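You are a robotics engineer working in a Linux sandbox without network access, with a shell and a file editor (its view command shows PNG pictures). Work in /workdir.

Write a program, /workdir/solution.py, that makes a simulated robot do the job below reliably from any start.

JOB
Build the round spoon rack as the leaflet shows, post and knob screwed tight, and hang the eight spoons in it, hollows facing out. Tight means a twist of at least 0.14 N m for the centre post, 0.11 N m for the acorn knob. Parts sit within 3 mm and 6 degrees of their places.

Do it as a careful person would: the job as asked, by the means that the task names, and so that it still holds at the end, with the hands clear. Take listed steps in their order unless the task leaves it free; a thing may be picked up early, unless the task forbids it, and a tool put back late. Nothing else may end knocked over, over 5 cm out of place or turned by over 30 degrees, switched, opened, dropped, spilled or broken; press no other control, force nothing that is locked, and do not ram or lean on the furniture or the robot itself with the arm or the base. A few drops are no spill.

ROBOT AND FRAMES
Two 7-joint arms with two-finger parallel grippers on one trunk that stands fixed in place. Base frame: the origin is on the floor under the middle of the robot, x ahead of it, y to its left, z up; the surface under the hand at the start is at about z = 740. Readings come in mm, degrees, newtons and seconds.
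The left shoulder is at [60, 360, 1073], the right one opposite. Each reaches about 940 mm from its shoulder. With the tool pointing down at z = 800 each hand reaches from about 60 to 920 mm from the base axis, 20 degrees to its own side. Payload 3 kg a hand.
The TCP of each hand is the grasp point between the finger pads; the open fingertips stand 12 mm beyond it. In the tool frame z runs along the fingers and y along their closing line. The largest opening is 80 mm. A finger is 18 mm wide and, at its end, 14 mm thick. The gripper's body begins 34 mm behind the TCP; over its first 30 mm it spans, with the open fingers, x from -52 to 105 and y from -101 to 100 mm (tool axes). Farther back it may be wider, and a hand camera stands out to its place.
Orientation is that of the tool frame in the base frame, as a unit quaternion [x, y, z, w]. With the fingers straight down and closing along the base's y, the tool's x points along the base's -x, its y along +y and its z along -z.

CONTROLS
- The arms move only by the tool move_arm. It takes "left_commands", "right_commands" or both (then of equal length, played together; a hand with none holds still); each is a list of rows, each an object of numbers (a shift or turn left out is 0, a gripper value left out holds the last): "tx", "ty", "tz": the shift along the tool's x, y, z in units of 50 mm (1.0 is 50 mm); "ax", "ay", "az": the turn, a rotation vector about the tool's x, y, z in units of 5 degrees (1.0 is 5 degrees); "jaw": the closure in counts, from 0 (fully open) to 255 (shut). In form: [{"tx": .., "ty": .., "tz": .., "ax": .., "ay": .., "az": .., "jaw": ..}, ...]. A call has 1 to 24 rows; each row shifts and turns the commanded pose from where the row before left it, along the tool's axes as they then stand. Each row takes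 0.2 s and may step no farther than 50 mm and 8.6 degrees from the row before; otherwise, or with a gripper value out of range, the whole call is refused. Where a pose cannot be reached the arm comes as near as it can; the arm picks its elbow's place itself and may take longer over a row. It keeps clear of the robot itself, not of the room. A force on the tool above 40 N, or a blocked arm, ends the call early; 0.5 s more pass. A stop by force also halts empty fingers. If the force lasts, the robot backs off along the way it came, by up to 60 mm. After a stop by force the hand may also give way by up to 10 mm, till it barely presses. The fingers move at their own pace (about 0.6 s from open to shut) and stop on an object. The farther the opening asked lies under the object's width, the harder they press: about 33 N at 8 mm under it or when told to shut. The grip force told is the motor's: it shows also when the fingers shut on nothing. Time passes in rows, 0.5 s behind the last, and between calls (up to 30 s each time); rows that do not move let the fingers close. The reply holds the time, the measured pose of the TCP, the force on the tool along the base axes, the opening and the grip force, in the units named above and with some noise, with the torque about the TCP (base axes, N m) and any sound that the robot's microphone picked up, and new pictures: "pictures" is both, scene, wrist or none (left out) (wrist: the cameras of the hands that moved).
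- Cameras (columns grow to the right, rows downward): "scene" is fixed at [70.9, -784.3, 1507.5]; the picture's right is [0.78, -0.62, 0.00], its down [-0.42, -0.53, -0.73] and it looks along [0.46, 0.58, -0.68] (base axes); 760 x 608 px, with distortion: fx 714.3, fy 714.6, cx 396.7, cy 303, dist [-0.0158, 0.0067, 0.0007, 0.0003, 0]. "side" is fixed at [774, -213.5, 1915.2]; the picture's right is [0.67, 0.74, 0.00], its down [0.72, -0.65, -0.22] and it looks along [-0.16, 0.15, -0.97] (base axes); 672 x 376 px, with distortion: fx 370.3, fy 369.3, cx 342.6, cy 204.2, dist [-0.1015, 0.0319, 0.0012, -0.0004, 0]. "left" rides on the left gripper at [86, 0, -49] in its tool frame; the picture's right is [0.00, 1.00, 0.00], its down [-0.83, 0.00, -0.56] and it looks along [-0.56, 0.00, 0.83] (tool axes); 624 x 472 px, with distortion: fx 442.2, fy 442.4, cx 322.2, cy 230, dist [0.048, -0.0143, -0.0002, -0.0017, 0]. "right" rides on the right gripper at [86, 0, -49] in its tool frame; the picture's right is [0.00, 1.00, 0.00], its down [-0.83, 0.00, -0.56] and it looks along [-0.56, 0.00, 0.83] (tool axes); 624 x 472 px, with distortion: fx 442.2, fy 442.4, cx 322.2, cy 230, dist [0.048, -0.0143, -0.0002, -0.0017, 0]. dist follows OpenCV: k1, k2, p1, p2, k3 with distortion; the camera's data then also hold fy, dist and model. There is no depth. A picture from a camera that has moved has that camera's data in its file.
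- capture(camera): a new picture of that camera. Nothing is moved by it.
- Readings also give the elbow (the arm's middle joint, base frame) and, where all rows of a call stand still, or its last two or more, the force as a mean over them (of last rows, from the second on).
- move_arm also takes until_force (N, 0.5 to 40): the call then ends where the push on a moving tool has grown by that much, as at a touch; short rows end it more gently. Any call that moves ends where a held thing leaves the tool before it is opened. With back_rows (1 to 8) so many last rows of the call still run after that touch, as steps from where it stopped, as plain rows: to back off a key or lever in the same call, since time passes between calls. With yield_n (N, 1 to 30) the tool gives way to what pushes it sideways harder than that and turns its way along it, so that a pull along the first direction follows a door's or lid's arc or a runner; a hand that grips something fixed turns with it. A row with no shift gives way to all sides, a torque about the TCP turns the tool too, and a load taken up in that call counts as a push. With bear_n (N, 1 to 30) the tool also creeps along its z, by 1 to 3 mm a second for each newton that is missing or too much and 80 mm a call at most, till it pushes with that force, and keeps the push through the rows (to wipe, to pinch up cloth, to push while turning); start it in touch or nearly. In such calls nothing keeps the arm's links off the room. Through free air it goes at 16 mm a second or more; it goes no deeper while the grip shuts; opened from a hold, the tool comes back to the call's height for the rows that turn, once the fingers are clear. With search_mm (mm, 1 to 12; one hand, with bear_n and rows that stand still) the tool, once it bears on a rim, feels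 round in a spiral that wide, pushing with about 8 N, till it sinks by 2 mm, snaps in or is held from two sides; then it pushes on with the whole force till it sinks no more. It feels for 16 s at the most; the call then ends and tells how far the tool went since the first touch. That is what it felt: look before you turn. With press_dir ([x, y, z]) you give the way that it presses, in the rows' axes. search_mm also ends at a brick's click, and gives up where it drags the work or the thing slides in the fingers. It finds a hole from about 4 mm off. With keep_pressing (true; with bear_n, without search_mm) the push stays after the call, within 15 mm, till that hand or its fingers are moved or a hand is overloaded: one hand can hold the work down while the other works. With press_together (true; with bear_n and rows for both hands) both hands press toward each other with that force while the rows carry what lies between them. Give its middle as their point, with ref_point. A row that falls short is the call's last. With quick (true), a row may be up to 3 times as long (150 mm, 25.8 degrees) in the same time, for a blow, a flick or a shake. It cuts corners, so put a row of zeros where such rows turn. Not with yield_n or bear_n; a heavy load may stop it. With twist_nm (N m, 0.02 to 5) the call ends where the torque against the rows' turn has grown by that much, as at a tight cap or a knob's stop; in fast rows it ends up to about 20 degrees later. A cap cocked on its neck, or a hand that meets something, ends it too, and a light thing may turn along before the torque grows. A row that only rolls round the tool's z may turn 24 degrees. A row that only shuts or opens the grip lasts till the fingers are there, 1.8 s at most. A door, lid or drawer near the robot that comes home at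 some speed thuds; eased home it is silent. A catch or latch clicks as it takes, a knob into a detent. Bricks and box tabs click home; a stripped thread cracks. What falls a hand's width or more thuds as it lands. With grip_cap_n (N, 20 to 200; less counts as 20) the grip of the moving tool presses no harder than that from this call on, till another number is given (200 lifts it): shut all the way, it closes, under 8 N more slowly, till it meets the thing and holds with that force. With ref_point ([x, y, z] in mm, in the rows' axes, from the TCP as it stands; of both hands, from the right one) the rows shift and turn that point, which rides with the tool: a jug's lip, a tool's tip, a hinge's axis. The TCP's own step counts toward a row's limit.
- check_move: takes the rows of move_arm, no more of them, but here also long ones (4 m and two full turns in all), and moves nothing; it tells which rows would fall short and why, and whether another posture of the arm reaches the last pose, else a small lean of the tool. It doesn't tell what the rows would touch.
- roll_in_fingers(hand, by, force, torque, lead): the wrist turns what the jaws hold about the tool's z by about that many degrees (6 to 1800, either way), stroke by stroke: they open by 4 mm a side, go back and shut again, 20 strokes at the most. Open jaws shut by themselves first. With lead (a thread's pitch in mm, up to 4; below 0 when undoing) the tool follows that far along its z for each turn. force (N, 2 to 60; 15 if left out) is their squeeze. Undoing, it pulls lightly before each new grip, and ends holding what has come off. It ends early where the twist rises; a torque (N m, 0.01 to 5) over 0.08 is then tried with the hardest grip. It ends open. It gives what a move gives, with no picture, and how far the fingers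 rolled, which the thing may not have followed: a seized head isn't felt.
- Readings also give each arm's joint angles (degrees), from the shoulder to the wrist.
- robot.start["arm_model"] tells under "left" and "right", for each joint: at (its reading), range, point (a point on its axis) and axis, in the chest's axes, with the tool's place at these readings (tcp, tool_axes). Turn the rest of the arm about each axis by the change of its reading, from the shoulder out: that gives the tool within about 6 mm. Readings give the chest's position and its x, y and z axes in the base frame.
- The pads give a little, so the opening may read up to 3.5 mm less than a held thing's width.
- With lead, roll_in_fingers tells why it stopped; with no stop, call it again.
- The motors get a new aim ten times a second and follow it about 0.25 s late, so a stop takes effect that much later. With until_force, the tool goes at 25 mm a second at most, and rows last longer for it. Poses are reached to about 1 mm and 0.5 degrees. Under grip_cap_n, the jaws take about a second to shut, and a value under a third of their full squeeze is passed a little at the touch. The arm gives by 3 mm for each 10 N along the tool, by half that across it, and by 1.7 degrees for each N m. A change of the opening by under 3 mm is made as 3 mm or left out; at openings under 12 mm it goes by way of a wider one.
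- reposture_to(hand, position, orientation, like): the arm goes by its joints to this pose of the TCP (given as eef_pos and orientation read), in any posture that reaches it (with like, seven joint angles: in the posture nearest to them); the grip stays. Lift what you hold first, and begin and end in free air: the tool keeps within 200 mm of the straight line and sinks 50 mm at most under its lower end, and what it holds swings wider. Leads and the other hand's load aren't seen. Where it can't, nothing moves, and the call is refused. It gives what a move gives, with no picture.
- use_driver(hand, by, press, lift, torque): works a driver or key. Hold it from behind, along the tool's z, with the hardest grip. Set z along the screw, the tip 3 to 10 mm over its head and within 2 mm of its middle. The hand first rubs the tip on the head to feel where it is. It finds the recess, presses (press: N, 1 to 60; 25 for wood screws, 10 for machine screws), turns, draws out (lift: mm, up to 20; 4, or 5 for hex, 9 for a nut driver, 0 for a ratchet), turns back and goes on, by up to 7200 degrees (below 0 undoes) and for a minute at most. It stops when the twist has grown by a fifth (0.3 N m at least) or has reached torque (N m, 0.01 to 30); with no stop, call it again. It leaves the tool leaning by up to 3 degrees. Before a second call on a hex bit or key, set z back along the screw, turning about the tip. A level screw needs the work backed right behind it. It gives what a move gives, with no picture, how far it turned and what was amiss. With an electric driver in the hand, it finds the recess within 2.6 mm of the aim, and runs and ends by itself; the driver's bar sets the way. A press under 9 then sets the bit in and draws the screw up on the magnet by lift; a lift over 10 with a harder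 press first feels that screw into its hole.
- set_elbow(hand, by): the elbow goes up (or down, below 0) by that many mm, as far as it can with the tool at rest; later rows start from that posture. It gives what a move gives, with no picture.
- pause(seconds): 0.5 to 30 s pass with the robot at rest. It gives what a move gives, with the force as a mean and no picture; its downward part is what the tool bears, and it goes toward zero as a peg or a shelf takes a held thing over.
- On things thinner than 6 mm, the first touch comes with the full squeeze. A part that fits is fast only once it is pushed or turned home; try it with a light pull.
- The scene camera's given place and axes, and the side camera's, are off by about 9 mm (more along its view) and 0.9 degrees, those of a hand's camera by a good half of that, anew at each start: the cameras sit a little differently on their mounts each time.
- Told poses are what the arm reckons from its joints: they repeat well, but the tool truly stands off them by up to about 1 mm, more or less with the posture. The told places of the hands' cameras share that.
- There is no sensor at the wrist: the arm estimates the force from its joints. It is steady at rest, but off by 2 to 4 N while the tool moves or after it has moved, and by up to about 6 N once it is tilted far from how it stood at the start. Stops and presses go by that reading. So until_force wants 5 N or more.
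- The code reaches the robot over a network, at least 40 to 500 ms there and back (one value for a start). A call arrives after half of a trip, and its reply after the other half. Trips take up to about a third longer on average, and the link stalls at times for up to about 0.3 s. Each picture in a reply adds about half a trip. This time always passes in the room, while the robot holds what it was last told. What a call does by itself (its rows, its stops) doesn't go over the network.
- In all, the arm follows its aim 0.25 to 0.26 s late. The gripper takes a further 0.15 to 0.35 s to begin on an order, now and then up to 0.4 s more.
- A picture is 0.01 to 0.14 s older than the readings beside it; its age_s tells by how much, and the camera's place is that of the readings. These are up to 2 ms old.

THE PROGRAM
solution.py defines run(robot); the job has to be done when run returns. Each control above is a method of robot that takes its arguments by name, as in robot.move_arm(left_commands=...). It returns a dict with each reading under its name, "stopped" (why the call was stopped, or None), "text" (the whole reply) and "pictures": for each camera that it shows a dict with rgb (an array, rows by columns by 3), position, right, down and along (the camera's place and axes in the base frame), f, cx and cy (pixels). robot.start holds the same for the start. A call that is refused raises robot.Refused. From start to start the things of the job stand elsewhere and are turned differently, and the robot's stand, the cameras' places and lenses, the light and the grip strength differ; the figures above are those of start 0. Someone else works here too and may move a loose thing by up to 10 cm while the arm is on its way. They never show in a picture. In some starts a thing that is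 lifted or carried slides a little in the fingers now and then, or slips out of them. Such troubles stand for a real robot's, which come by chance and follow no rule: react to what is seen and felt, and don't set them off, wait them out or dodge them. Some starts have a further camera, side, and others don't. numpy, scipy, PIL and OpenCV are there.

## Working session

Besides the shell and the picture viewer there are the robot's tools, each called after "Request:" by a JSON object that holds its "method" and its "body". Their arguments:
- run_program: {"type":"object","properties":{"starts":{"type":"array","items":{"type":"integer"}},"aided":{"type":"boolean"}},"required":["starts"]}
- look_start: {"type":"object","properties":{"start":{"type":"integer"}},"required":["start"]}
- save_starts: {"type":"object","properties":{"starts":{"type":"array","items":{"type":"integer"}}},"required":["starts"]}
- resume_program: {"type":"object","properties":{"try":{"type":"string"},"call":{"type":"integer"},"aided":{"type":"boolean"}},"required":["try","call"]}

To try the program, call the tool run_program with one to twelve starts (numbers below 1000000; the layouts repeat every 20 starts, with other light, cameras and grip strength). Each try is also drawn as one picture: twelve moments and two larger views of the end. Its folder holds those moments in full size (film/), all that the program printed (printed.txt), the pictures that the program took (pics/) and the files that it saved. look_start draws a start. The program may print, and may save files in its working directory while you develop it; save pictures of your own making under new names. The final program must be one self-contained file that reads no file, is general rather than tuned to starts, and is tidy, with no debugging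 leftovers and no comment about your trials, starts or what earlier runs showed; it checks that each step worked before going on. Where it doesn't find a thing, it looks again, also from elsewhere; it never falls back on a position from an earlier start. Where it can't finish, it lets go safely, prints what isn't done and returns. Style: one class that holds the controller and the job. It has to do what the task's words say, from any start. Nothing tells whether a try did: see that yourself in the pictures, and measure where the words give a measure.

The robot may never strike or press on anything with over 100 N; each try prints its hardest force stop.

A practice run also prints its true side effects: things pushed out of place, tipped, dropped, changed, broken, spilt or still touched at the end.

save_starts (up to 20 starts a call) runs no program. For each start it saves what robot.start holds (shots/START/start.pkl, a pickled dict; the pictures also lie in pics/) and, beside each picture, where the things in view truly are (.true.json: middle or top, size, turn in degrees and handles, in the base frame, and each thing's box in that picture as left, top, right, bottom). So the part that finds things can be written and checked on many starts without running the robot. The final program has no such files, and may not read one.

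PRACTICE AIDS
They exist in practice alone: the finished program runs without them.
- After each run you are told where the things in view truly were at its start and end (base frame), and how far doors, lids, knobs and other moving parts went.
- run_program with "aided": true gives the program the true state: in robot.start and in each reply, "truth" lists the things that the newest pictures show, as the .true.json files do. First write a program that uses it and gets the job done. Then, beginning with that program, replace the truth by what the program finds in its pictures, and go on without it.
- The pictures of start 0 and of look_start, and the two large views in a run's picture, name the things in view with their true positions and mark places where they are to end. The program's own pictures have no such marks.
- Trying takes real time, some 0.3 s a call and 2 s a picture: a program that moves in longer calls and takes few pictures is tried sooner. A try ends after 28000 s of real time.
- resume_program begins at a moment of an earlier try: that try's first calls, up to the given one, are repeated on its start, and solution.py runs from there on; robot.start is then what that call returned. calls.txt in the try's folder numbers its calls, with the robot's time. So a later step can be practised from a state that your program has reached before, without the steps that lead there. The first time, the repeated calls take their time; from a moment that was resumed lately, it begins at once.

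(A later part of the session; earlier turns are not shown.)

```bash
cd /workdir && cat src/60_job.py; cat src/x_dev.py src/x3.py; cat off.py; cat tools.py
```

```text
    # ------------------------------------------------------------ fitting parts

    def come_over(self, ways, gates):
        """Carries the held part to a gate (cost, offset) of the best of the ways (cost, target, heading) in.

        Gives the number of that way.
        """
        options = []
        for cost, target, heading in ways:
            place, axes = self.tool_for(RIGHT, target, heading)
            options += [(cost + more, [(place + target[1] @ gate, axes), (place + gate[2] / 2 * Z, axes), (place, axes)])
                        for more, gate in gates]
        return self.reach(RIGHT, options) // len(gates)

    def insert(self, target, heading, depth, force, offset):
        """Sets the held part into its place, which it enters depth mm higher; gives the way that is left."""
        point, (_, axes) = self.held[RIGHT].pose[0], self.tool_for(RIGHT, target, heading)
        aim = self.home_in(RIGHT, point, target[0] + axes @ offset + depth * Z, axes, (11, 7, 3)) - depth * Z
        gap = self.lower(RIGHT, aim, 8)
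        if force > 8 and gap < depth - 2.5:
            gap = self.lower(RIGHT, aim, force)
        return gap

    def fit_in(self, seat, heading, depth, force):
        """Tries the held part at its seat on the rack, measuring both anew each time, till it enters.

        Gives the way that is left.
        """
        for offset in TRIALS:
            place, axes = self.tool_for(RIGHT, chained(self.rack, seat), heading)
            self.move(RIGHT, place + (depth + 18) * Z, axes, step=15, rest=1)
            self.see_load(RIGHT, self.check_rack())
            gap = self.insert(chained(self.rack, seat), heading, depth, force, offset)
            if gap < depth - 4:
                return gap
            self.shift(RIGHT, 10 * Z, step=10)
        raise Trouble(f"the {self.held[RIGHT].shape.name} does not go into its place")

    def mount_wheel(self):
        """Sets the large wheel on the stud of the foot, once post and knob are out from under it."""
        self.upend(POST)
        self.upend(KNOB)
        self.park(LEFT)
        if self.held[RIGHT]:
            self.stand(RIGHT)
        self.search(FOOT, RIGHT)
        seat = self.loose["foot"][0][0] + WHEEL_HEIGHT * Z
        headings = range(-60, 61, 20)
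        heading = headings[self.reach(RIGHT, [
            (abs(heading) / 30, [(seat + height * Z, facing(heading)) for height in (90, 26)]) for heading in headings])]
        match = fit(FOOT, self.loose["foot"][0], [self.look(RIGHT)], [4, 4, 0.3, 0.7, 0.7, 0], (seat, np.eye(3)))
        if not convincing(FOOT, match):
            raise Trouble("the foot is not where it was")
        target = np.r_[placed(WHEEL_HEIGHT * Z, match.pose)[:2], seat[2]], np.eye(3)
        self.fetch(WHEEL)
        self.come_over([(0, target, heading)], [(0, (STUD_LENGTH + 35) * Z)])
        for offset in TRIALS[1:]:
            self.see_load(RIGHT, self.look(RIGHT))
            gap = self.insert(target, heading, STUD_LENGTH, 8, offset)
            if abs(gap) < 3:
                self.rack = target[0], turn(Z, heading_of(chained(self.pose(RIGHT), self.held[RIGHT].pose)[1][:, 0]))
                self.built = [(shape, SEATS[shape.name][0]) for shape in (FOOT, WHEEL)]
                self.loose["foot"] = []
                self.let_go(RIGHT, 70, spare=20)
                return
            self.shift(RIGHT, (STUD_LENGTH + 20 - gap) * Z, step=10)
            if gap < 0:
                break
        raise Trouble("the wheel does not go onto the stud")

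    def mount_spindle(self):
        """Presses a spindle into the next free hole of the wheel."""
        self.fetch(SPINDLE)
        seat = self.open_seats(SPINDLE)[0]
        inward = heading_of(-self.rack[1] @ seat[0])
        ways = [(abs(skew) / 20, chained(self.rack, seat), inward + skew) for skew in range(-60, 61, 15)]
        gap = self.fit_in(seat, ways[self.come_over(ways, [(0, 85 * Z)])][2], TENON, 20)
        if gap < -4:
            raise Trouble("the spindle did not meet the wheel")
        self.built.append((SPINDLE, seat))
        self.let_go(RIGHT, 50, spare=11)

    def spindle_leans(self):
        """How far the top of each mounted spindle stands off its place, in the rack's frame."""
        view, leans = self.find_rack(), []
        for seat in self.mounted(SPINDLE):
            pose = chained(self.rack, seat)
            pivot = placed(TENON / 2 * Z, pose), np.eye(3)
            match = max((fit(SPINDLE, nudged(pose, np.r_[0, 0, 0, tilt], pivot), [view], [0.1, 0.1, 0.5, 3, 3, 0], pivot)
                         for tilt in np.r_[[0 * Z], ring(3.5, 6)]), key=lambda match: match.outline)
            log("spindle", match.outline, (match.pose[1] - pose[1])[:, 2] * 71)
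            if not convincing(SPINDLE, match):
                self.built = [part for part in self.built if part[1] is not seat]
                self.stale = True
                raise Trouble("a spindle is missing from the wheel")
            leans.append((seat, (SPINDLE.height - TENON / 2) * match.pose[1][:, 2] @ self.rack[1] * [1, 1, 0]))
        return leans

    def straighten(self, seat, lean):
        """Draws a spindle upright by shutting the jaws on it over its hole, and presses it home."""
        along, width = SPINDLE.upper
        across = heading_of(self.rack[1] @ lean)
        headings = [(abs(skew) / 10, facing(across + side + skew)) for side in (-90, 90) for skew in (0, 15, -15, 30, -30)]
        self.jaws(RIGHT, width + 13)
        grip = seat[0] + (along + 2) * Z
        axes = headings[self.reach(RIGHT, [(cost, [(placed(grip + height * Z, self.rack), axes) for height in (60, 0)])
                                           for cost, axes in headings])][1]
        self.check_rack()
        aim = self.home_in(RIGHT, np.zeros(3), placed(grip, self.rack), axes, (22, 12, 4, 0))
        self.close_on(RIGHT, SPINDLE, chained(self.rack, seat), along, width)
        self.lower(RIGHT, aim, 16)
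        self.let_go(RIGHT, 50, spare=11)

    def mount_crown(self):
        """Sets the spindles upright and presses the crown onto their tenons."""
        if self.held[RIGHT]:
            self.stand(RIGHT)
        for _ in range(4):
            leaning = [(seat, lean) for seat, lean in self.spindle_leans() if length(lean) > 1.1]
            if not leaning:
                break
            for seat, lean in leaning:
                self.straighten(seat, lean)
        self.fetch(CROWN)
        seat = SEATS["crown"][0]
        ways = [(abs(heading) / 30, chained(self.rack, seat), heading) for heading in range(-60, 61, 15)]
        gap = self.fit_in(seat, ways[self.come_over(ways, [(0, 65 * Z)])][2], POST.height - 42, 22)
        if abs(gap) > 2.2:
            self.shift(RIGHT, (65 - gap) * Z, step=10)
            raise Trouble("the crown does not go down over the spindles")
        self.built.append((CROWN, seat))
        self.let_go(RIGHT, 50, spare=20)

    # ------------------------------------------------------------ screwing

    def wind_back(self, poses, rise):
        """Takes the right hand over the one of the poses from which it can best turn clockwise; gives its number."""
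        return self.reach(RIGHT, [
            (0, [(place + rise * Z, axes)] + [(place, turn(Z, -swing) @ axes) for swing in np.linspace(0, FIRST_STROKE, 7)])
            for place, axes in poses])

    def start_thread(self, shape):
        """Sets the post or the knob on its stud and turns it till the thread draws it down."""
        self.upend(shape)
        self.fetch(shape)
        seat, headings = SEATS[shape.name][0], range(-180, 180, 15)
        heading = headings[self.wind_back([self.tool_for(RIGHT, chained(self.rack, seat), h) for h in headings], 45)]
        for offset in TRIALS[1:6]:
            self.check_rack()
            target = chained(self.rack, seat)
            point, (_, axes) = self.held[RIGHT].pose[0], self.tool_for(RIGHT, target, heading)
            aim = self.home_in(RIGHT, point, target[0] + THREAD * Z + axes @ offset, axes, (14, 9, 5))
            self.lower(RIGHT, aim - 3 * Z, 6)
            self.shift(RIGHT, -3 * Z, rest=2)
            top = self.pose(RIGHT)[0][2]
            self.roll(RIGHT, FIRST_STROKE, 12, PITCH)
            drawn = top - self.pose(RIGHT)[0][2]
            log("top", top - aim[2], drawn)
            self.shift(RIGHT, 3 * Z)
            if drawn > 0.6 * PITCH * FIRST_STROKE / 360 and abs(top - aim[2]) < 5:
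                self.built.append((shape, seat))
                self.driven[shape.name] = FIRST_STROKE
                self.let_go(RIGHT, 45)
                return
            self.roll(RIGHT, -FIRST_STROKE - 10, 12, PITCH)
            self.shift(RIGHT, 35 * Z, step=10)
        raise Trouble(f"the thread of the {shape.name} does not catch")

    def grip_screw(self, shape, afresh=False):
        """Shuts the right hand on the mounted post or knob."""
        along, width = shape.upper
        grip = SEATS[shape.name][0][0] + (along + PITCH / 360 * max(0, FULL_RUN - self.driven[shape.name])) * Z
        if afresh:
            self.park(LEFT)
            self.jaws(RIGHT, width + 14)
            self.wind_back([(placed(grip, self.rack), facing(heading)) for heading in range(-180, 180, 15)], 50)
            self.check_rack()
        self.move(RIGHT, placed(grip, self.rack), step=15, rest=1)
        if not width - 5 < self.jaws(RIGHT, 0) < width + 1.5:
            self.jaws(RIGHT, width + 14)
            raise Trouble(f"the right hand missed the {shape.name}")

    def twist(self, lead=0.0):
        """Turns the right hand a little way clockwise and gives how far the rack turned with it."""
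        before = self.spun
        self.roll(RIGHT, TWIST, 4, lead)
        self.see_rack(self.look(RIGHT), np.linspace(0, TWIST, 4))
        log("twist", self.spun - before, self.spun)
        return self.spun - before

    def tighten(self, shape):
        """Runs the post or the knob down till the rack turns with it, then twists it on while pressing the rack down."""
        name, width = shape.name, shape.upper[1]
        self.grip_screw(shape, afresh=True)
        while (stroke := min(240, FULL_RUN - 50 - self.driven[name])) > 1:
            self.roll(RIGHT, stroke, 12, PITCH)
            self.driven[name] += stroke
            self.jaws(RIGHT, width + 12)
            self.roll(RIGHT, -stroke)
            self.grip_screw(shape)
        self.see_rack(self.look(RIGHT), (0, 5, 10, 15))
        for _ in range(14):
            if self.twist(PITCH) > 3:
                break
        self.shift(RIGHT, -11 / STIFFNESS * Z)
        for _ in range(3):
            self.twist()
        self.move(RIGHT, self.pose(RIGHT)[0])
        self.jaws(RIGHT, width + 14)
        self.shift(RIGHT, 60 * Z, step=15)
        self.tight.append(name)

    def turn_rack(self, degrees):
        """Turns the rack clockwise by its knob, taking most of its weight."""
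        goal = self.spun + degrees
        self.grip_screw(KNOB, afresh=True)
        self.shift(RIGHT, 2 * Z)
        for _ in range(int(FIRST_STROKE / TWIST)):
            if self.spun > goal - TWIST / 2:
                break
            self.twist()
        self.shift(RIGHT, -2 * Z)
        self.jaws(RIGHT, KNOB.upper[1] + 14)
        self.shift(RIGHT, 60 * Z, step=15)

    # ------------------------------------------------------------ the spoons

    def near_slots(self):
        """The free slots on the side of the rack that the right hand serves."""
        return [seat for seat in self.open_seats(SPOON) if abs(wrapped(heading_of(self.rack[1] @ seat[0]) + 115)) < 95]

    def hang_spoon(self):
        """Hangs a spoon in a free slot with its hollow outward, and looks whether it hangs there."""
        if not self.near_slots():
            if self.held[RIGHT]:
                self.stand(RIGHT)
            self.turn_rack(180)
        self.fetch(SPOON)
        seats = self.near_slots()
        gates = [(0, np.array([45, 0, HANDLE + 40])), (0.5, (HANDLE + 70) * Z), (1, np.array([45, 0, HANDLE + 20]))]
        seat = seats[self.come_over([(0, chained(self.rack, seat), 0) for seat in seats], gates)]
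        gap = self.fit_in(seat, 0, HANDLE, 8)
        if abs(gap) > 6:
            self.shift(RIGHT, (HANDLE + 20 - gap) * Z, step=15)
            raise Trouble("the spoon does not go down into its slot")
        self.built.append((SPOON, seat))
        self.let_go(RIGHT, 55, spare=11)
        pose = chained(self.rack, seat)
        match = fit(SPOON, pose, [self.check_rack()], [1, 1, 3, 3, 3, 3], (placed(HANDLE * Z, pose), pose[1]))
        log("hung", match.outline, relative(pose, match.pose))

    # ------------------------------------------------------------ the job

    def steps_left(self):
        """The steps (name, action) of the leaflet that are not done yet, in their order."""
        steps = [
            (self.calibrated, "survey the table", self.survey),
            (self.mounted(WHEEL), "set the large wheel on the foot", self.mount_wheel),
            (self.mounted(POST), "start the centre post", lambda: self.start_thread(POST)),
            ("post" in self.tight, "tighten the centre post", lambda: self.tighten(POST)),
            (not self.open_seats(SPINDLE), "set the spindles", self.mount_spindle),
            (self.mounted(CROWN), "press the crown on", self.mount_crown),
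            (self.mounted(KNOB), "start the knob", lambda: self.start_thread(KNOB)),
            ("knob" in self.tight, "tighten the knob", lambda: self.tighten(KNOB)),
            (not self.open_seats(SPOON), "hang the spoons", self.hang_spoon),
            (abs(wrapped(self.spun)) < 15, "turn the rack back", lambda: self.turn_rack(-self.spun % 360))]
        return [(name, action) for done, name, action in steps if not done]

    def back_off(self):
        """Lifts each hand that is down among the things."""
        for hand in HANDS:
            if self.clearance(hand, self.posture(hand)[None], self.carried(hand), but=(OTHER[hand],))[0] < 20:
                self.shift(hand, 70 * Z, step=15)

    def attempt(self, action):
        """Does one step and tells whether it worked."""
        try:
            action()
            return True
        except Trouble as trouble:
            print(f"{trouble}")
            self.back_off()
            return False

    def do_job(self, steps=90):
        failures = 0
        for _ in range(steps):
            if not self.steps_left() or failures == 5:
                break
            failures = 0 if self.attempt(self.steps_left()[0][1]) else failures + 1
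        for hand in HANDS:
            self.park(hand)
        for name, _ in self.steps_left():
            print("Not done:", name)


# ================================================================ dev harness
import pickle, functools, os, time as _time, traceback as _tb
np.set_printoptions(precision=1, suppress=True, linewidth=250)
_LOG = open('log.txt', 'w', buffering=1)
_S = Record(calls=0, depth=0, pics=0, b=None)
def _fmt(v):
    if isinstance(v, Record):
        if hasattr(v, 'pieces'): return v.name
        if hasattr(v, 'picture'): return 'view%s' % v.picture.get('n', '')
        return '{' + ' '.join(f'{k}={_fmt(x)}' for k, x in vars(v).items()) + '}'
    if isinstance(v, np.ndarray):
        if v.shape == (3, 3):
            return f'<x{heading_of(v[:,0]):.1f} z{np.round(v[:,2]*57.3,1).tolist()}>'
        return str(np.round(v, 2 if v.size == 6 else 1).tolist()) if v.size < 10 else f'arr{v.shape}'
    if isinstance(v, (list, tuple)): return '(' + ','.join(_fmt(x) for x in v[:8]) + ('..' if len(v) > 8 else '') + ')'
    if isinstance(v, (float, np.floating)): return f'{v:.2f}'
    if callable(v): return v.__name__
    return str(v)
def log(*a): _LOG.write(f'{_S.calls:4d} ' + ' ' * _S.depth + ' '.join(_fmt(x) for x in a) + '\n')
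class _Robot:
    def __init__(s, r): s.r = r; s.start = r.start; s.Refused = r.Refused
    def __getattr__(s, n):
        def call(**k):
            try: out = getattr(s.r, n)(**k)
            except s.Refused as e: log('REFUSED', n, str(e)[:150]); raise
            _S.calls += 1
            if n == 'capture':
                _S.pics += 1; p = out['pictures'][k['camera']]; p['n'] = _S.calls
                pickle.dump((k['camera'], {**p, 'rgb': cv2.imencode('.jpg', p['rgb'], [1, 97, cv2.IMWRITE_JPEG_SAMPLING_FACTOR, cv2.IMWRITE_JPEG_SAMPLING_FACTOR_444])[1]}, _S.b.mount[k['camera']] if k['camera'] in HANDS else 0, _S.b.table.get(k['camera'])), open(f'p{_S.calls}.pkl', 'wb'))
                return out
            h = k.get('hand') or ('left' if 'left_commands' in k else 'right')
            snd = [l for l in out['text'].split('\n') if 'sound' in l or 'hear' in l]
            o = {a: b for a, b in k.items() if a not in ('hand', 'position', 'orientation', 'like') and 'commands' not in a}
            _LOG.write(f"{_S.calls:4d} " + ' ' * _S.depth + f". {n[:4]} {h[0]} {out[h+'_eef_pos']} F{out[h+'_contact_force']} Tz{out[h+'_wrist_torque'][2]} w{out[h+'_width']} q{np.round(out[h+'_joint angles']).astype(int).tolist()} t{out['time']} {o or ''} {'STOP '+out['stopped'][:110] if out['stopped'] else ''} {snd or ''}\n")
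            return out
        return call
def _wrap(f, name, method=True):
    @functools.wraps(f)
    def g(*a, **k):
        args = a[1:] if method else a
        if method and name in CHECKPOINTS:
            st = {n: v for n, v in vars(a[0]).items() if n not in ('robot', 'now', 'arm')}
            st['built'] = [(s.name, p) for s, p in st['built']]
            st['held'] = {h: v and {**vars(v), 'shape': v.shape.name} for h, v in st['held'].items()}
            pickle.dump(st, open(f'ck{_S.calls}.pkl', 'wb'))
        if method: log('>', name, *args, *[f'{n}={_fmt(v)}' for n, v in k.items()])
        _S.depth += 1
        try: out = f(*a, **k)
        except Trouble as e: _S.depth -= 1; log('!', name, type(e).__name__, e); raise
        _S.depth -= 1
        if out is not None: log('<', name, *([] if method else args[:1]), '=', out)
        return out
    return g
CHECKPOINTS = ('attempt',)
_QUIET = 'mounted open_seats near_slots steps_left roll see_rack twist spot next_part grips tool_for takes table_edge free_spots pose posture width force send move keep_aim check_hold shift jaws solids carried clearance rate route travel picture look read_views reach park aim_camera sweep __init__'.split()
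for _n, _f in list(vars(RackBuilder).items()):
    if callable(_f) and _n not in _QUIET: setattr(RackBuilder, _n, _wrap(_f, _n))
for _n in ('calibrate',): globals()[_n] = _wrap(globals()[_n], _n, False)
def builder(robot, resume=None):
    b = _S.b = RackBuilder(_Robot(robot))
    if resume:
        st = pickle.load(open(f'/workdir/runs/{resume[0]}/ck{resume[1]}.pkl', 'rb')); K = {s.name: s for s in KINDS}
        st['built'] = [(K[n], p) for n, p in st['built']]
        st['held'] = {h: v and Record(**{**v, 'shape': K[v['shape']]}) for h, v in st['held'].items()}
        vars(b).update(st); _S.calls = resume[1]
    return b
def run(robot):
    b=builder(robot,('027_start0',129)); b.calibrated=True
    b.search(SPINDLE,RIGHT,anywhere=True); log(b.loose['spindle'])
    b.do_job(3)
# offline builder: exec after tools.py
import re,ast
for f in sorted(glob.glob('/workdir/src/[3-9]*.py')): _src=globals().get('_src','')+open(f).read()
def log(*a): pass
exec(_src); del _src
K={s.name:s for s in KINDS}
def offline(run,ck,call=None,layout=None):
    layout=int(run.split('start')[1])%20 if layout is None else layout
    start=pickle.load(open(f'/workdir/shots/{layout}/start.pkl','rb'))
    b=RackBuilder(Record(start=start,Refused=RuntimeError)); b.now=dict(start)
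    st=pickle.load(open(f'/workdir/runs/{run}/ck{ck}.pkl','rb'))
    st['built']=[(K[n],p) for n,p in st['built']]
    st['held']={h: v and Record(**{**v,'shape':K[v['shape']]}) for h,v in st['held'].items()}
    vars(b).update(st)
    for l in open(f'/workdir/runs/{run}/log.txt'):
        m=re.match(r'\s*(\d+)\s+\. \w+ ([lr]) (\[.*?\]) F.* w([\d.]+) q(\[.*?\])',l)
        if m and int(m[1])<=(call or ck): setq(b,{'l':LEFT,'r':RIGHT}[m[2]],ast.literal_eval(m[5]),float(m[4]))
    return b
def setq(b,h,q,w=None):
    p,a=tool_poses(b.arm[h],np.array([q],float)); b.now[h+'_joint angles']=list(q); b.now[h+'_eef_pos']=p[0]; b.now[h+'_orientation']=Rotation.from_matrix(a[0]).as_quat(); b.aim[h]=(p[0],a[0])
    if w is not None: b.now[h+'_width']=w
def seen(run,n):
    cam,p,mount,table=pickle.load(open(f'/workdir/runs/{run}/p{n}.pkl','rb')); p['rgb']=cv2.imdecode(p['rgb'],1)
    return read_view(p,mount,table)
import json,glob,pickle,sys,os,time
from PIL import Image
for f in ('00_head','10_geom','15_parts','20_vision'): exec(open(f'/workdir/src/{f}.py').read())
np.set_printoptions(precision=2,suppress=True,linewidth=200)
def pic(f):
    f=f.replace('.png','').replace('.json','')
    d={k:np.array(v) if isinstance(v,list) else v for k,v in json.load(open(f+'.json')).items()}; d['rgb']=np.array(Image.open(f+'.png').convert('RGB')); d['file']=f; return d
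def pics(run,cam='*'):
    fs=sorted(glob.glob(f'/workdir/runs/{run}/pics/*_{cam}.png'),key=lambda f:int(os.path.basename(f).split('_')[0]))
    return [pic(f) for f in fs if f.endswith(('left.png','right.png')) and not os.path.basename(f).startswith('000')]
def grid(ims,cols,out='/workdir/v/a.png',sc=1):
    ims=[np.clip(i,0,255).astype(np.uint8) for i in ims]; ims=[np.dstack([i]*3) if i.ndim==2 else i for i in ims]
    h=max(i.shape[0] for i in ims); w=max(i.shape[1] for i in ims); rows=-(-len(ims)//cols)
    M=np.zeros((rows*h,cols*w,3),np.uint8)
    for k,i in enumerate(ims): M[k//cols*h:k//cols*h+i.shape[0],k%cols*w:k%cols*w+i.shape[1]]=i
    Image.fromarray(cv2.resize(M,None,fx=sc,fy=sc,interpolation=cv2.INTER_AREA if sc<1 else cv2.INTER_CUBIC)).save(out)
def draw(view,items,S=1,crop=None,gamma=1):
    im=cv2.resize(np.clip(255*(view.picture['rgb']/255.)**gamma,0,255).astype(np.uint8),None,fx=S,fy=S,interpolation=cv2.INTER_CUBIC)
    for shape,pose in items:
        _,px,_=outline(shape,pose,view)
        for p in px: cv2.circle(im,tuple(((p*S+(S-1)/2)*16).astype(int)),8 if S<3 else 16,(0,255,0),-1,cv2.LINE_AA,4)
        for p in project(view,placed(shape.marks,pose)):
            if abs(p).max()<3000: cv2.circle(im,tuple(((p*S+(S-1)/2)*16).astype(int)),16,(0,255,255),-1,cv2.LINE_AA,4)
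    if crop is not None:
        c=np.concatenate([outline(sh,po,view)[1] for sh,po in items]); 
        if len(c):
            lo=np.maximum(0,(c.min(0)-crop)*S).astype(int); hi=((c.max(0)+crop)*S).astype(int); im=im[lo[1]:hi[1],lo[0]:hi[0]]
    return im
D0={'right':np.r_[2.02,-1.39,15.85,0.116,-0.984,0.32],'left':np.r_[2.69,-1.22,6.38,-0.3,-0.29,0.31]}
def pk(run,name):
    d=pickle.load(open(f'/workdir/runs/{run}_start0/{name}.pkl','rb')); return d
def V0(run,name,hand='right'):
    d=pk(run,name); return read_view(d,D0[hand],TC[hand])
TC={'right':table_colour([pk('003','k0'),pk('003','p0')]),'left':table_colour([pk('017','a0')])}
def rect(view,origin,u,v,ur,vr,S=5,step=10):
    us=np.arange(ur[0],ur[1],1/S); vs=np.arange(vr[1],vr[0],-1/S)
    P=origin+us[None,:,None]*u+vs[:,None,None]*v
    im=sample(view.picture['rgb'],project(view,P)).copy(); im=np.uint8(255*(im/255.)**.7)
    for a in range(int(np.ceil(ur[0]/step))*step,ur[1],step):
        x=int((a-ur[0])*S); im[::3,x]=(0,255,255); cv2.putText(im,str(a),(x+1,10),0,.35,(255,255,0),1)
    for a in range(int(np.ceil(vr[0]/step))*step,vr[1],step):
        y=min(int((vr[1]-a)*S),len(im)-1); im[y,::3]=(0,255,255); cv2.putText(im,str(a),(1,y-1),0,.35,(255,255,0),1)
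    return im
```

View /workdir/start0/pics/000_scene.png

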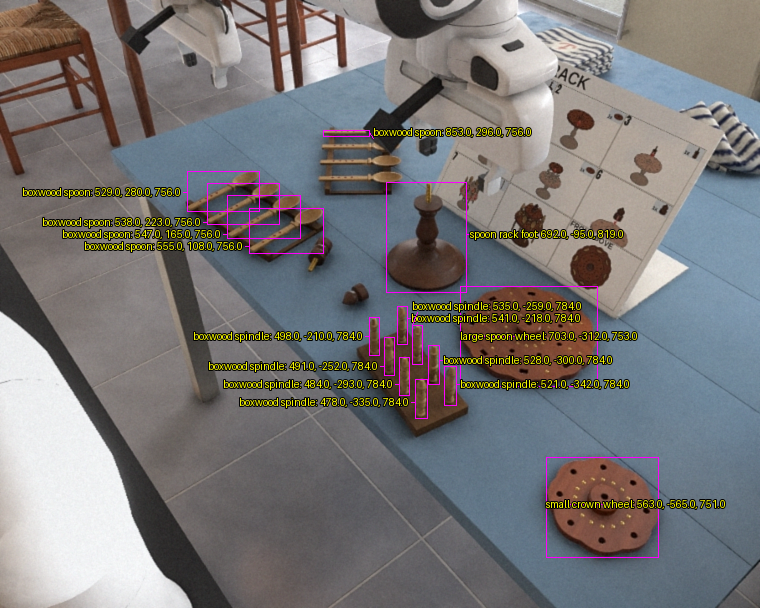

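```bash
cd /workdir && ls runs | tail -12; ls runs/029_start0 | head -80 | tr '\n' ' '; sed -E 's/ t[0-9.]+ / /' runs/029_start0/log.txt | cut -c1-150 | grep -v repo | head -150
```

```text
020_start0
021_start0
022_start0
023_start100
023_start102
023_start107
024_start0
025_start0
026_start0
027_start0
028_start0
029_start0
calls.txt ck149.pkl ck176.pkl ck220.pkl film film.png log.txt p133.pkl p135.pkl p137.pkl p139.pkl p143.pkl p145.pkl p147.pkl p149.pkl p152.pkl p165.pkl p180.pkl p208.pkl p210.pkl p213.pkl p215.pkl p217.pkl p224.pkl p227.pkl pics printed.txt solution.py  129 > search spindle right anywhere=True
 149  > take_stock (view133,view135,view137,view139,view143,view145,view147,view149)
 149 (([491.6, -252.2, 746.0],<x0.0 z[0.0, 0.0, 57.3]>),([477.4, -335.4, 746.0],<x0.0 z[0.0, 0.0, 57.3]>),([484.7, -294.2, 746.0],<x0.0 z[0.0, 0.0, 57
 149 > do_job 3
 149  > attempt <lambda>
 149   > start_thread post
 149    > upend post
 149    > fetch post
 149     > grasp right post ([573.4, -406.7, 740.0],<x0.0 z[0.0, 0.0, 57.3]>) ((1.67,<x30.0 z[0.0, 0.0, -57.3]>),(1.33,<x60.0 z[0.0, 0.0, -57.3]>),(1.
 150      . move r [463.3, -520.3, 1141.1] F[0.0, 2.0, -1.4] Tz0.09 w45.6 q[-7, -1, -10, 107, -10, 106, -16]   
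 153      . move r [573.7, -408.2, 837.0] F[-1.8, 2.2, 1.2] Tz0.09 w45.6 q[-5, 18, -1, 134, 0, 28, -5]   
 153      > home_in right [0.0, 0.0, 0.0] [573.6, -408.0, 783.0] <x180.0 z[0.0, 0.0, -57.3]> (14,6,0)
 154       . move r [573.7, -408.0, 797.5] F[-1.8, 2.1, 1.8] Tz0.07 w45.6 q[-5, 24, 0, 133, 0, 23, -5] {'until_force': 14}  
 155       . move r [573.6, -408.0, 789.2] F[-1.0, 3.2, 2.8] Tz0.12 w45.6 q[-5, 25, 0, 133, 0, 22, -5] {'until_force': 14}  
 156       . move r [573.6, -407.5, 783.3] F[-1.5, 2.5, 2.4] Tz0.25 w45.6 q[-5, 26, 0, 133, 0, 21, -5] {'until_force': 14}  
 156      < home_in = [573.6, -408.5, 783.0]
 156      > close_on right post ([573.6, -408.0, 740.0],<x0.0 z[0.0, 0.0, 57.3]>) 43 28
 157       . move r [573.5, -407.5, 783.4] F[-1.7, 2.0, 2.3] Tz0.28 w25.8 q[-5, 26, 0, 133, 0, 21, -6]   
 158      . move r [573.5, -407.5, 783.4] F[-1.7, 2.1, 2.3] Tz0.27 w45.8 q[-5, 26, 0, 133, 0, 21, -6]   
 159      . move r [573.6, -407.3, 783.5] F[-0.8, 2.0, -0.8] Tz-0.02 w45.8 q[-24, 28, 17, 132, -21, 22, -81]   
 159      > close_on right post ([573.6, -407.5, 740.0],<x-0.0 z[0.0, 0.0, 57.3]>) 43 28
 160       . move r [573.7, -407.7, 783.6] F[-2.1, 0.5, -0.7] Tz0.03 w25.8 q[-24, 28, 16, 132, -21, 22, -80]   
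 161      . move r [573.2, -408.1, 812.9] F[-0.8, 1.8, 0.5] Tz0.26 w25.8 q[-26, 23, 19, 133, -18, 26, -83]   
 162      . move r [572.7, -408.4, 847.6] F[-0.2, 1.4, -2.6] Tz0.13 w25.8 q[-29, 18, 22, 134, -14, 30, -85]   
 162    > wind_back (([692.0, -94.7, 934.6],<x0.2 z[0.2, 0.0, -57.3]>),([692.0, -94.6, 934.6],<x15.2 z[0.2, 0.0, -57.3]>),([691.9, -94.6, 934.6],<x30.
 164    < wind_back = 0
 164    > check_rack
 165    < check_rack = view165
 165    > home_in right [-0.3, -0.0, 43.6] [692.8, -94.4, 899.0] <x0.1 z[0.2, 0.0, -57.3]> (14,9,5)
 166     . move r [692.9, -94.1, 956.4] F[-2.8, 1.8, 0.5] Tz0.27 w25.8 q[3, 33, 24, 92, -15, 58, -149] {'until_force': 14}  
 167     . move r [693.6, -94.8, 951.7] F[-2.0, 0.8, -0.2] Tz0.21 w25.8 q[3, 33, 24, 92, -15, 57, -149] {'until_force': 14}  
 168     . move r [692.8, -94.8, 948.0] F[-1.6, 1.4, 0.4] Tz0.05 w25.8 q[3, 33, 24, 93, -15, 57, -149] {'until_force': 14}  
 168    < home_in = [692.8, -94.6, 942.6]
 168    > lower right [692.8, -94.6, 939.6] 6
 169     . move r [692.3, -95.0, 942.6] F[-3.3, 1.9, 1.0] Tz0.04 w25.8 q[3, 34, 24, 93, -15, 56, -148] {'until_force': 6} STOP stopped in row 3 (right
 170     . move r [692.3, -95.0, 942.6] F[-2.5, 1.5, 0.6] Tz0.08 w25.8 q[3, 34, 24, 93, -15, 56, -148] {'until_force': 6} STOP stopped in row 2 (right
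 171     . move r [692.4, -94.8, 942.7] F[-4.4, -0.1, 1.8] Tz0.07 w25.8 q[3, 34, 24, 93, -15, 56, -148]   
 171    < lower = 3.10
 172    . move r [692.5, -94.8, 942.7] F[-6.0, -1.0, 7.2] Tz0.09 w25.8 q[3, 34, 24, 93, -15, 56, -148]   
 173    . move r [692.9, -92.2, 941.2] F[-5.0, 2.5, 6.1] Tz0.13 w25.8 q[39, 33, -20, 93, 13, 56, 95]   
 173    top 0.10 1.50
 174    . move r [692.9, -92.2, 941.2] F[-3.4, 4.8, 1.6] Tz0.14 w25.8 q[39, 33, -20, 93, 13, 56, 95]   
 174    > let_go right 45
 175     . move r [693.2, -93.9, 939.8] F[-4.7, 2.9, 0.4] Tz0.12 w39.8 q[39, 33, -20, 93, 13, 56, 95]   
 176     . move r [692.8, -93.7, 985.0] F[-1.4, 0.0, -0.1] Tz0.16 w39.8 q[40, 30, -20, 91, 12, 61, 96]   
 176  < attempt = True
 176  > attempt <lambda>
 176   > tighten post
 176    > grip_screw post afresh=True
 177     . move r [693.0, -93.6, 985.5] F[-0.8, 0.9, 0.1] Tz0.12 w42.9 q[40, 30, -20, 91, 12, 61, 96]   
 177     > wind_back (([692.8, -94.4, 940.6],<x0.0 z[0.0, 0.0, -57.3]>),([692.8, -94.4, 940.6],<x15.0 z[0.0, 0.0, -57.3]>),([692.8, -94.4, 940.6],<x30
 179     < wind_back = 0
 179     > check_rack
 180     < check_rack = view180
 181     . move r [693.3, -91.8, 940.7] F[-1.4, 2.1, -0.3] Tz0.21 w42.9 q[7, 33, 19, 92, -12, 57, -150]   
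 182     . move r [694.0, -92.6, 940.8] F[-3.1, 0.3, 0.9] Tz0.09 w25.4 q[7, 33, 19, 92, -12, 56, -150]   
 183    . move r [695.0, -92.8, 939.4] F[0.1, 4.1, 1.9] Tz0.19 w25.3 q[40, 34, -21, 92, 14, 56, 75]   
 184    . move r [693.3, -91.8, 938.8] F[-1.9, 1.9, -1.4] Tz0.19 w40.3 q[40, 34, -21, 93, 14, 56, 75]   
 185    . move r [692.9, -92.4, 938.5] F[-1.7, 1.5, 1.0] Tz0.07 w40.3 q[7, 34, 19, 92, -12, 56, -150]   
 185    > grip_screw post
 186     . move r [693.5, -91.8, 938.6] F[-2.3, 1.3, 0.8] Tz0.1 w40.3 q[7, 34, 19, 92, -12, 56, -150]   
 187     . move r [693.8, -92.4, 938.5] F[-2.3, -0.5, 0.7] Tz0.17 w25.4 q[7, 34, 19, 92, -12, 56, -150]   
 188    . move r [693.8, -91.7, 936.8] F[-2.8, 1.8, -0.7] Tz0.13 w25.4 q[40, 34, -20, 92, 14, 56, 75]   
 189    . move r [693.8, -91.7, 936.8] F[-1.8, 2.0, -0.8] Tz0.14 w40.5 q[40, 34, -20, 92, 14, 56, 75]   
 190    . move r [693.7, -91.6, 936.5] F[-3.6, 2.6, 1.9] Tz-0.04 w40.5 q[6, 34, 21, 93, -14, 56, -150]   
 190    > grip_screw post
 191     . move r [693.5, -91.7, 936.4] F[-3.2, 2.9, 1.2] Tz0.03 w40.5 q[6, 34, 21, 93, -14, 56, -149]   
 192     . move r [693.4, -90.9, 936.4] F[-4.4, 4.8, 1.3] Tz0.13 w25.4 q[6, 34, 20, 92, -14, 56, -149]   
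 193    . move r [693.7, -91.5, 935.0] F[-1.2, 4.1, 0.4] Tz0.16 w25.4 q[40, 34, -21, 93, 14, 56, 75]   
 194    . move r [693.7, -91.9, 934.8] F[-1.5, 3.2, -0.2] Tz0.19 w40.5 q[40, 34, -21, 93, 14, 56, 75]   
 195    . move r [693.6, -91.7, 934.4] F[-1.6, 2.4, 1.4] Tz0.05 w40.5 q[6, 34, 20, 93, -14, 56, -150]   
 195    > grip_screw post
 196     . move r [693.8, -92.2, 934.7] F[-0.7, 2.2, 1.2] Tz0.02 w40.5 q[6, 34, 20, 93, -13, 56, -150]   
 197     . move r [693.8, -92.1, 934.7] F[-1.1, 2.5, 1.2] Tz0.03 w25.4 q[6, 34, 20, 93, -13, 56, -150]   
 198    . move r [693.7, -92.2, 933.3] F[1.8, 0.3, 2.3] Tz0.13 w25.4 q[41, 34, -22, 93, 14, 56, 75]   
 199    . move r [693.3, -92.0, 932.4] F[-1.3, 2.9, 0.4] Tz0.18 w40.5 q[41, 34, -22, 93, 14, 56, 74]   
 200    . move r [693.1, -91.5, 933.0] F[-1.5, 1.4, -1.6] Tz0.08 w40.5 q[6, 34, 20, 93, -14, 55, -149]   
 200    > grip_screw post
 201     . move r [693.4, -92.0, 932.7] F[-0.8, 1.8, -0.9] Tz0.11 w40.5 q[6, 34, 20, 93, -14, 55, -149]   
 202     . move r [693.5, -92.3, 933.0] F[-0.1, 0.5, -1.4] Tz0.08 w25.4 q[6, 34, 20, 93, -14, 55, -149]   
 203    . move r [694.0, -92.1, 931.6] F[2.7, 1.1, 3.7] Tz0.21 w25.4 q[30, 33, -9, 93, 6, 55, 10]   
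 204    . move r [693.2, -92.0, 930.7] F[0.0, 2.8, 1.2] Tz0.12 w40.5 q[30, 33, -9, 93, 6, 54, 9]   
 205    . move r [693.4, -92.7, 931.0] F[-2.0, -0.7, 0.5] Tz0.09 w40.5 q[6, 34, 20, 93, -14, 55, -150]   
 205    > grip_screw post
 206     . move r [693.4, -92.3, 931.3] F[-1.7, -0.7, 0.3] Tz0.01 w40.5 q[6, 34, 20, 93, -14, 56, -149]   
 207     . move r [693.5, -92.2, 931.4] F[-2.4, -0.3, 1.4] Tz0.0 w25.8 q[6, 34, 20, 92, -14, 56, -150]   
 209    . move r [693.5, -92.2, 931.3] F[-1.8, 0.9, 1.1] Tz0.05 w25.8 q[8, 34, 18, 93, -12, 55, -135]   
 210    twist 22.48 26.29
 211    . move r [693.6, -92.2, 931.3] F[-6.3, -1.2, 13.5] Tz0.06 w25.8 q[8, 34, 18, 93, -12, 55, -135]   
 212    . move r [693.8, -92.1, 931.2] F[-4.9, 0.9, 12.6] Tz0.16 w25.8 q[10, 34, 15, 93, -10, 55, -121]   
 213    twist -0.01 26.28
 214    . move r [693.9, -92.1, 931.1] F[-4.9, 0.9, 12.4] Tz0.04 w25.8 q[12, 33, 13, 93, -9, 55, -107]   
 215    twist 0.02 26.30
 216    . move r [693.9, -92.0, 931.0] F[-3.9, 2.5, 11.2] Tz0.15 w25.8 q[14, 33, 10, 93, -7, 55, -93]   
 217    twist -0.00 26.29
 218    . move r [693.9, -92.1, 931.1] F[-1.8, 3.3, 5.9] Tz0.13 w25.8 q[14, 33, 10, 93, -7, 55, -93]   
 219    . move r [693.9, -92.1, 931.0] F[-0.8, 4.0, 1.3] Tz0.02 w41.8 q[14, 33, 10, 93, -7, 55, -93]   
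 220    . move r [694.0, -92.7, 988.0] F[-2.4, 3.1, 0.4] Tz0.1 w41.8 q[14, 29, 11, 90, -6, 61, -93]   
 220  < attempt = True
 220  > attempt mount_spindle
 220   > mount_spindle
 220    > fetch spindle
 220     > grasp right spindle ([477.4, -335.4, 746.0],<x0.0 z[0.0, 0.0, 57.3]>) ((1.67,<x30.0 z[0.0, 0.0, -57.3]>),(1.33,<x60.0 z[0.0, 0.0, -57.3]>),
 221      . move r [693.9, -92.4, 987.5] F[-1.5, 4.0, 0.7] Tz0.13 w23.7 q[14, 29, 11, 90, -6, 61, -93]   
 225      . move r [477.1, -335.3, 937.2] F[-2.1, 2.0, 0.2] Tz0.02 w23.7 q[8, -10, -4, 152, -1, 37, 4]   
 225      > search spindle right [477.4, -335.4, 784.0]
 227     ! grasp Trouble the spindle is not where it was
 227    ! fetch Trouble the spindle is not where it was
 227   ! mount_spindle Trouble the spindle is not where it was
 227   > back_off
 227  < attempt = False
```

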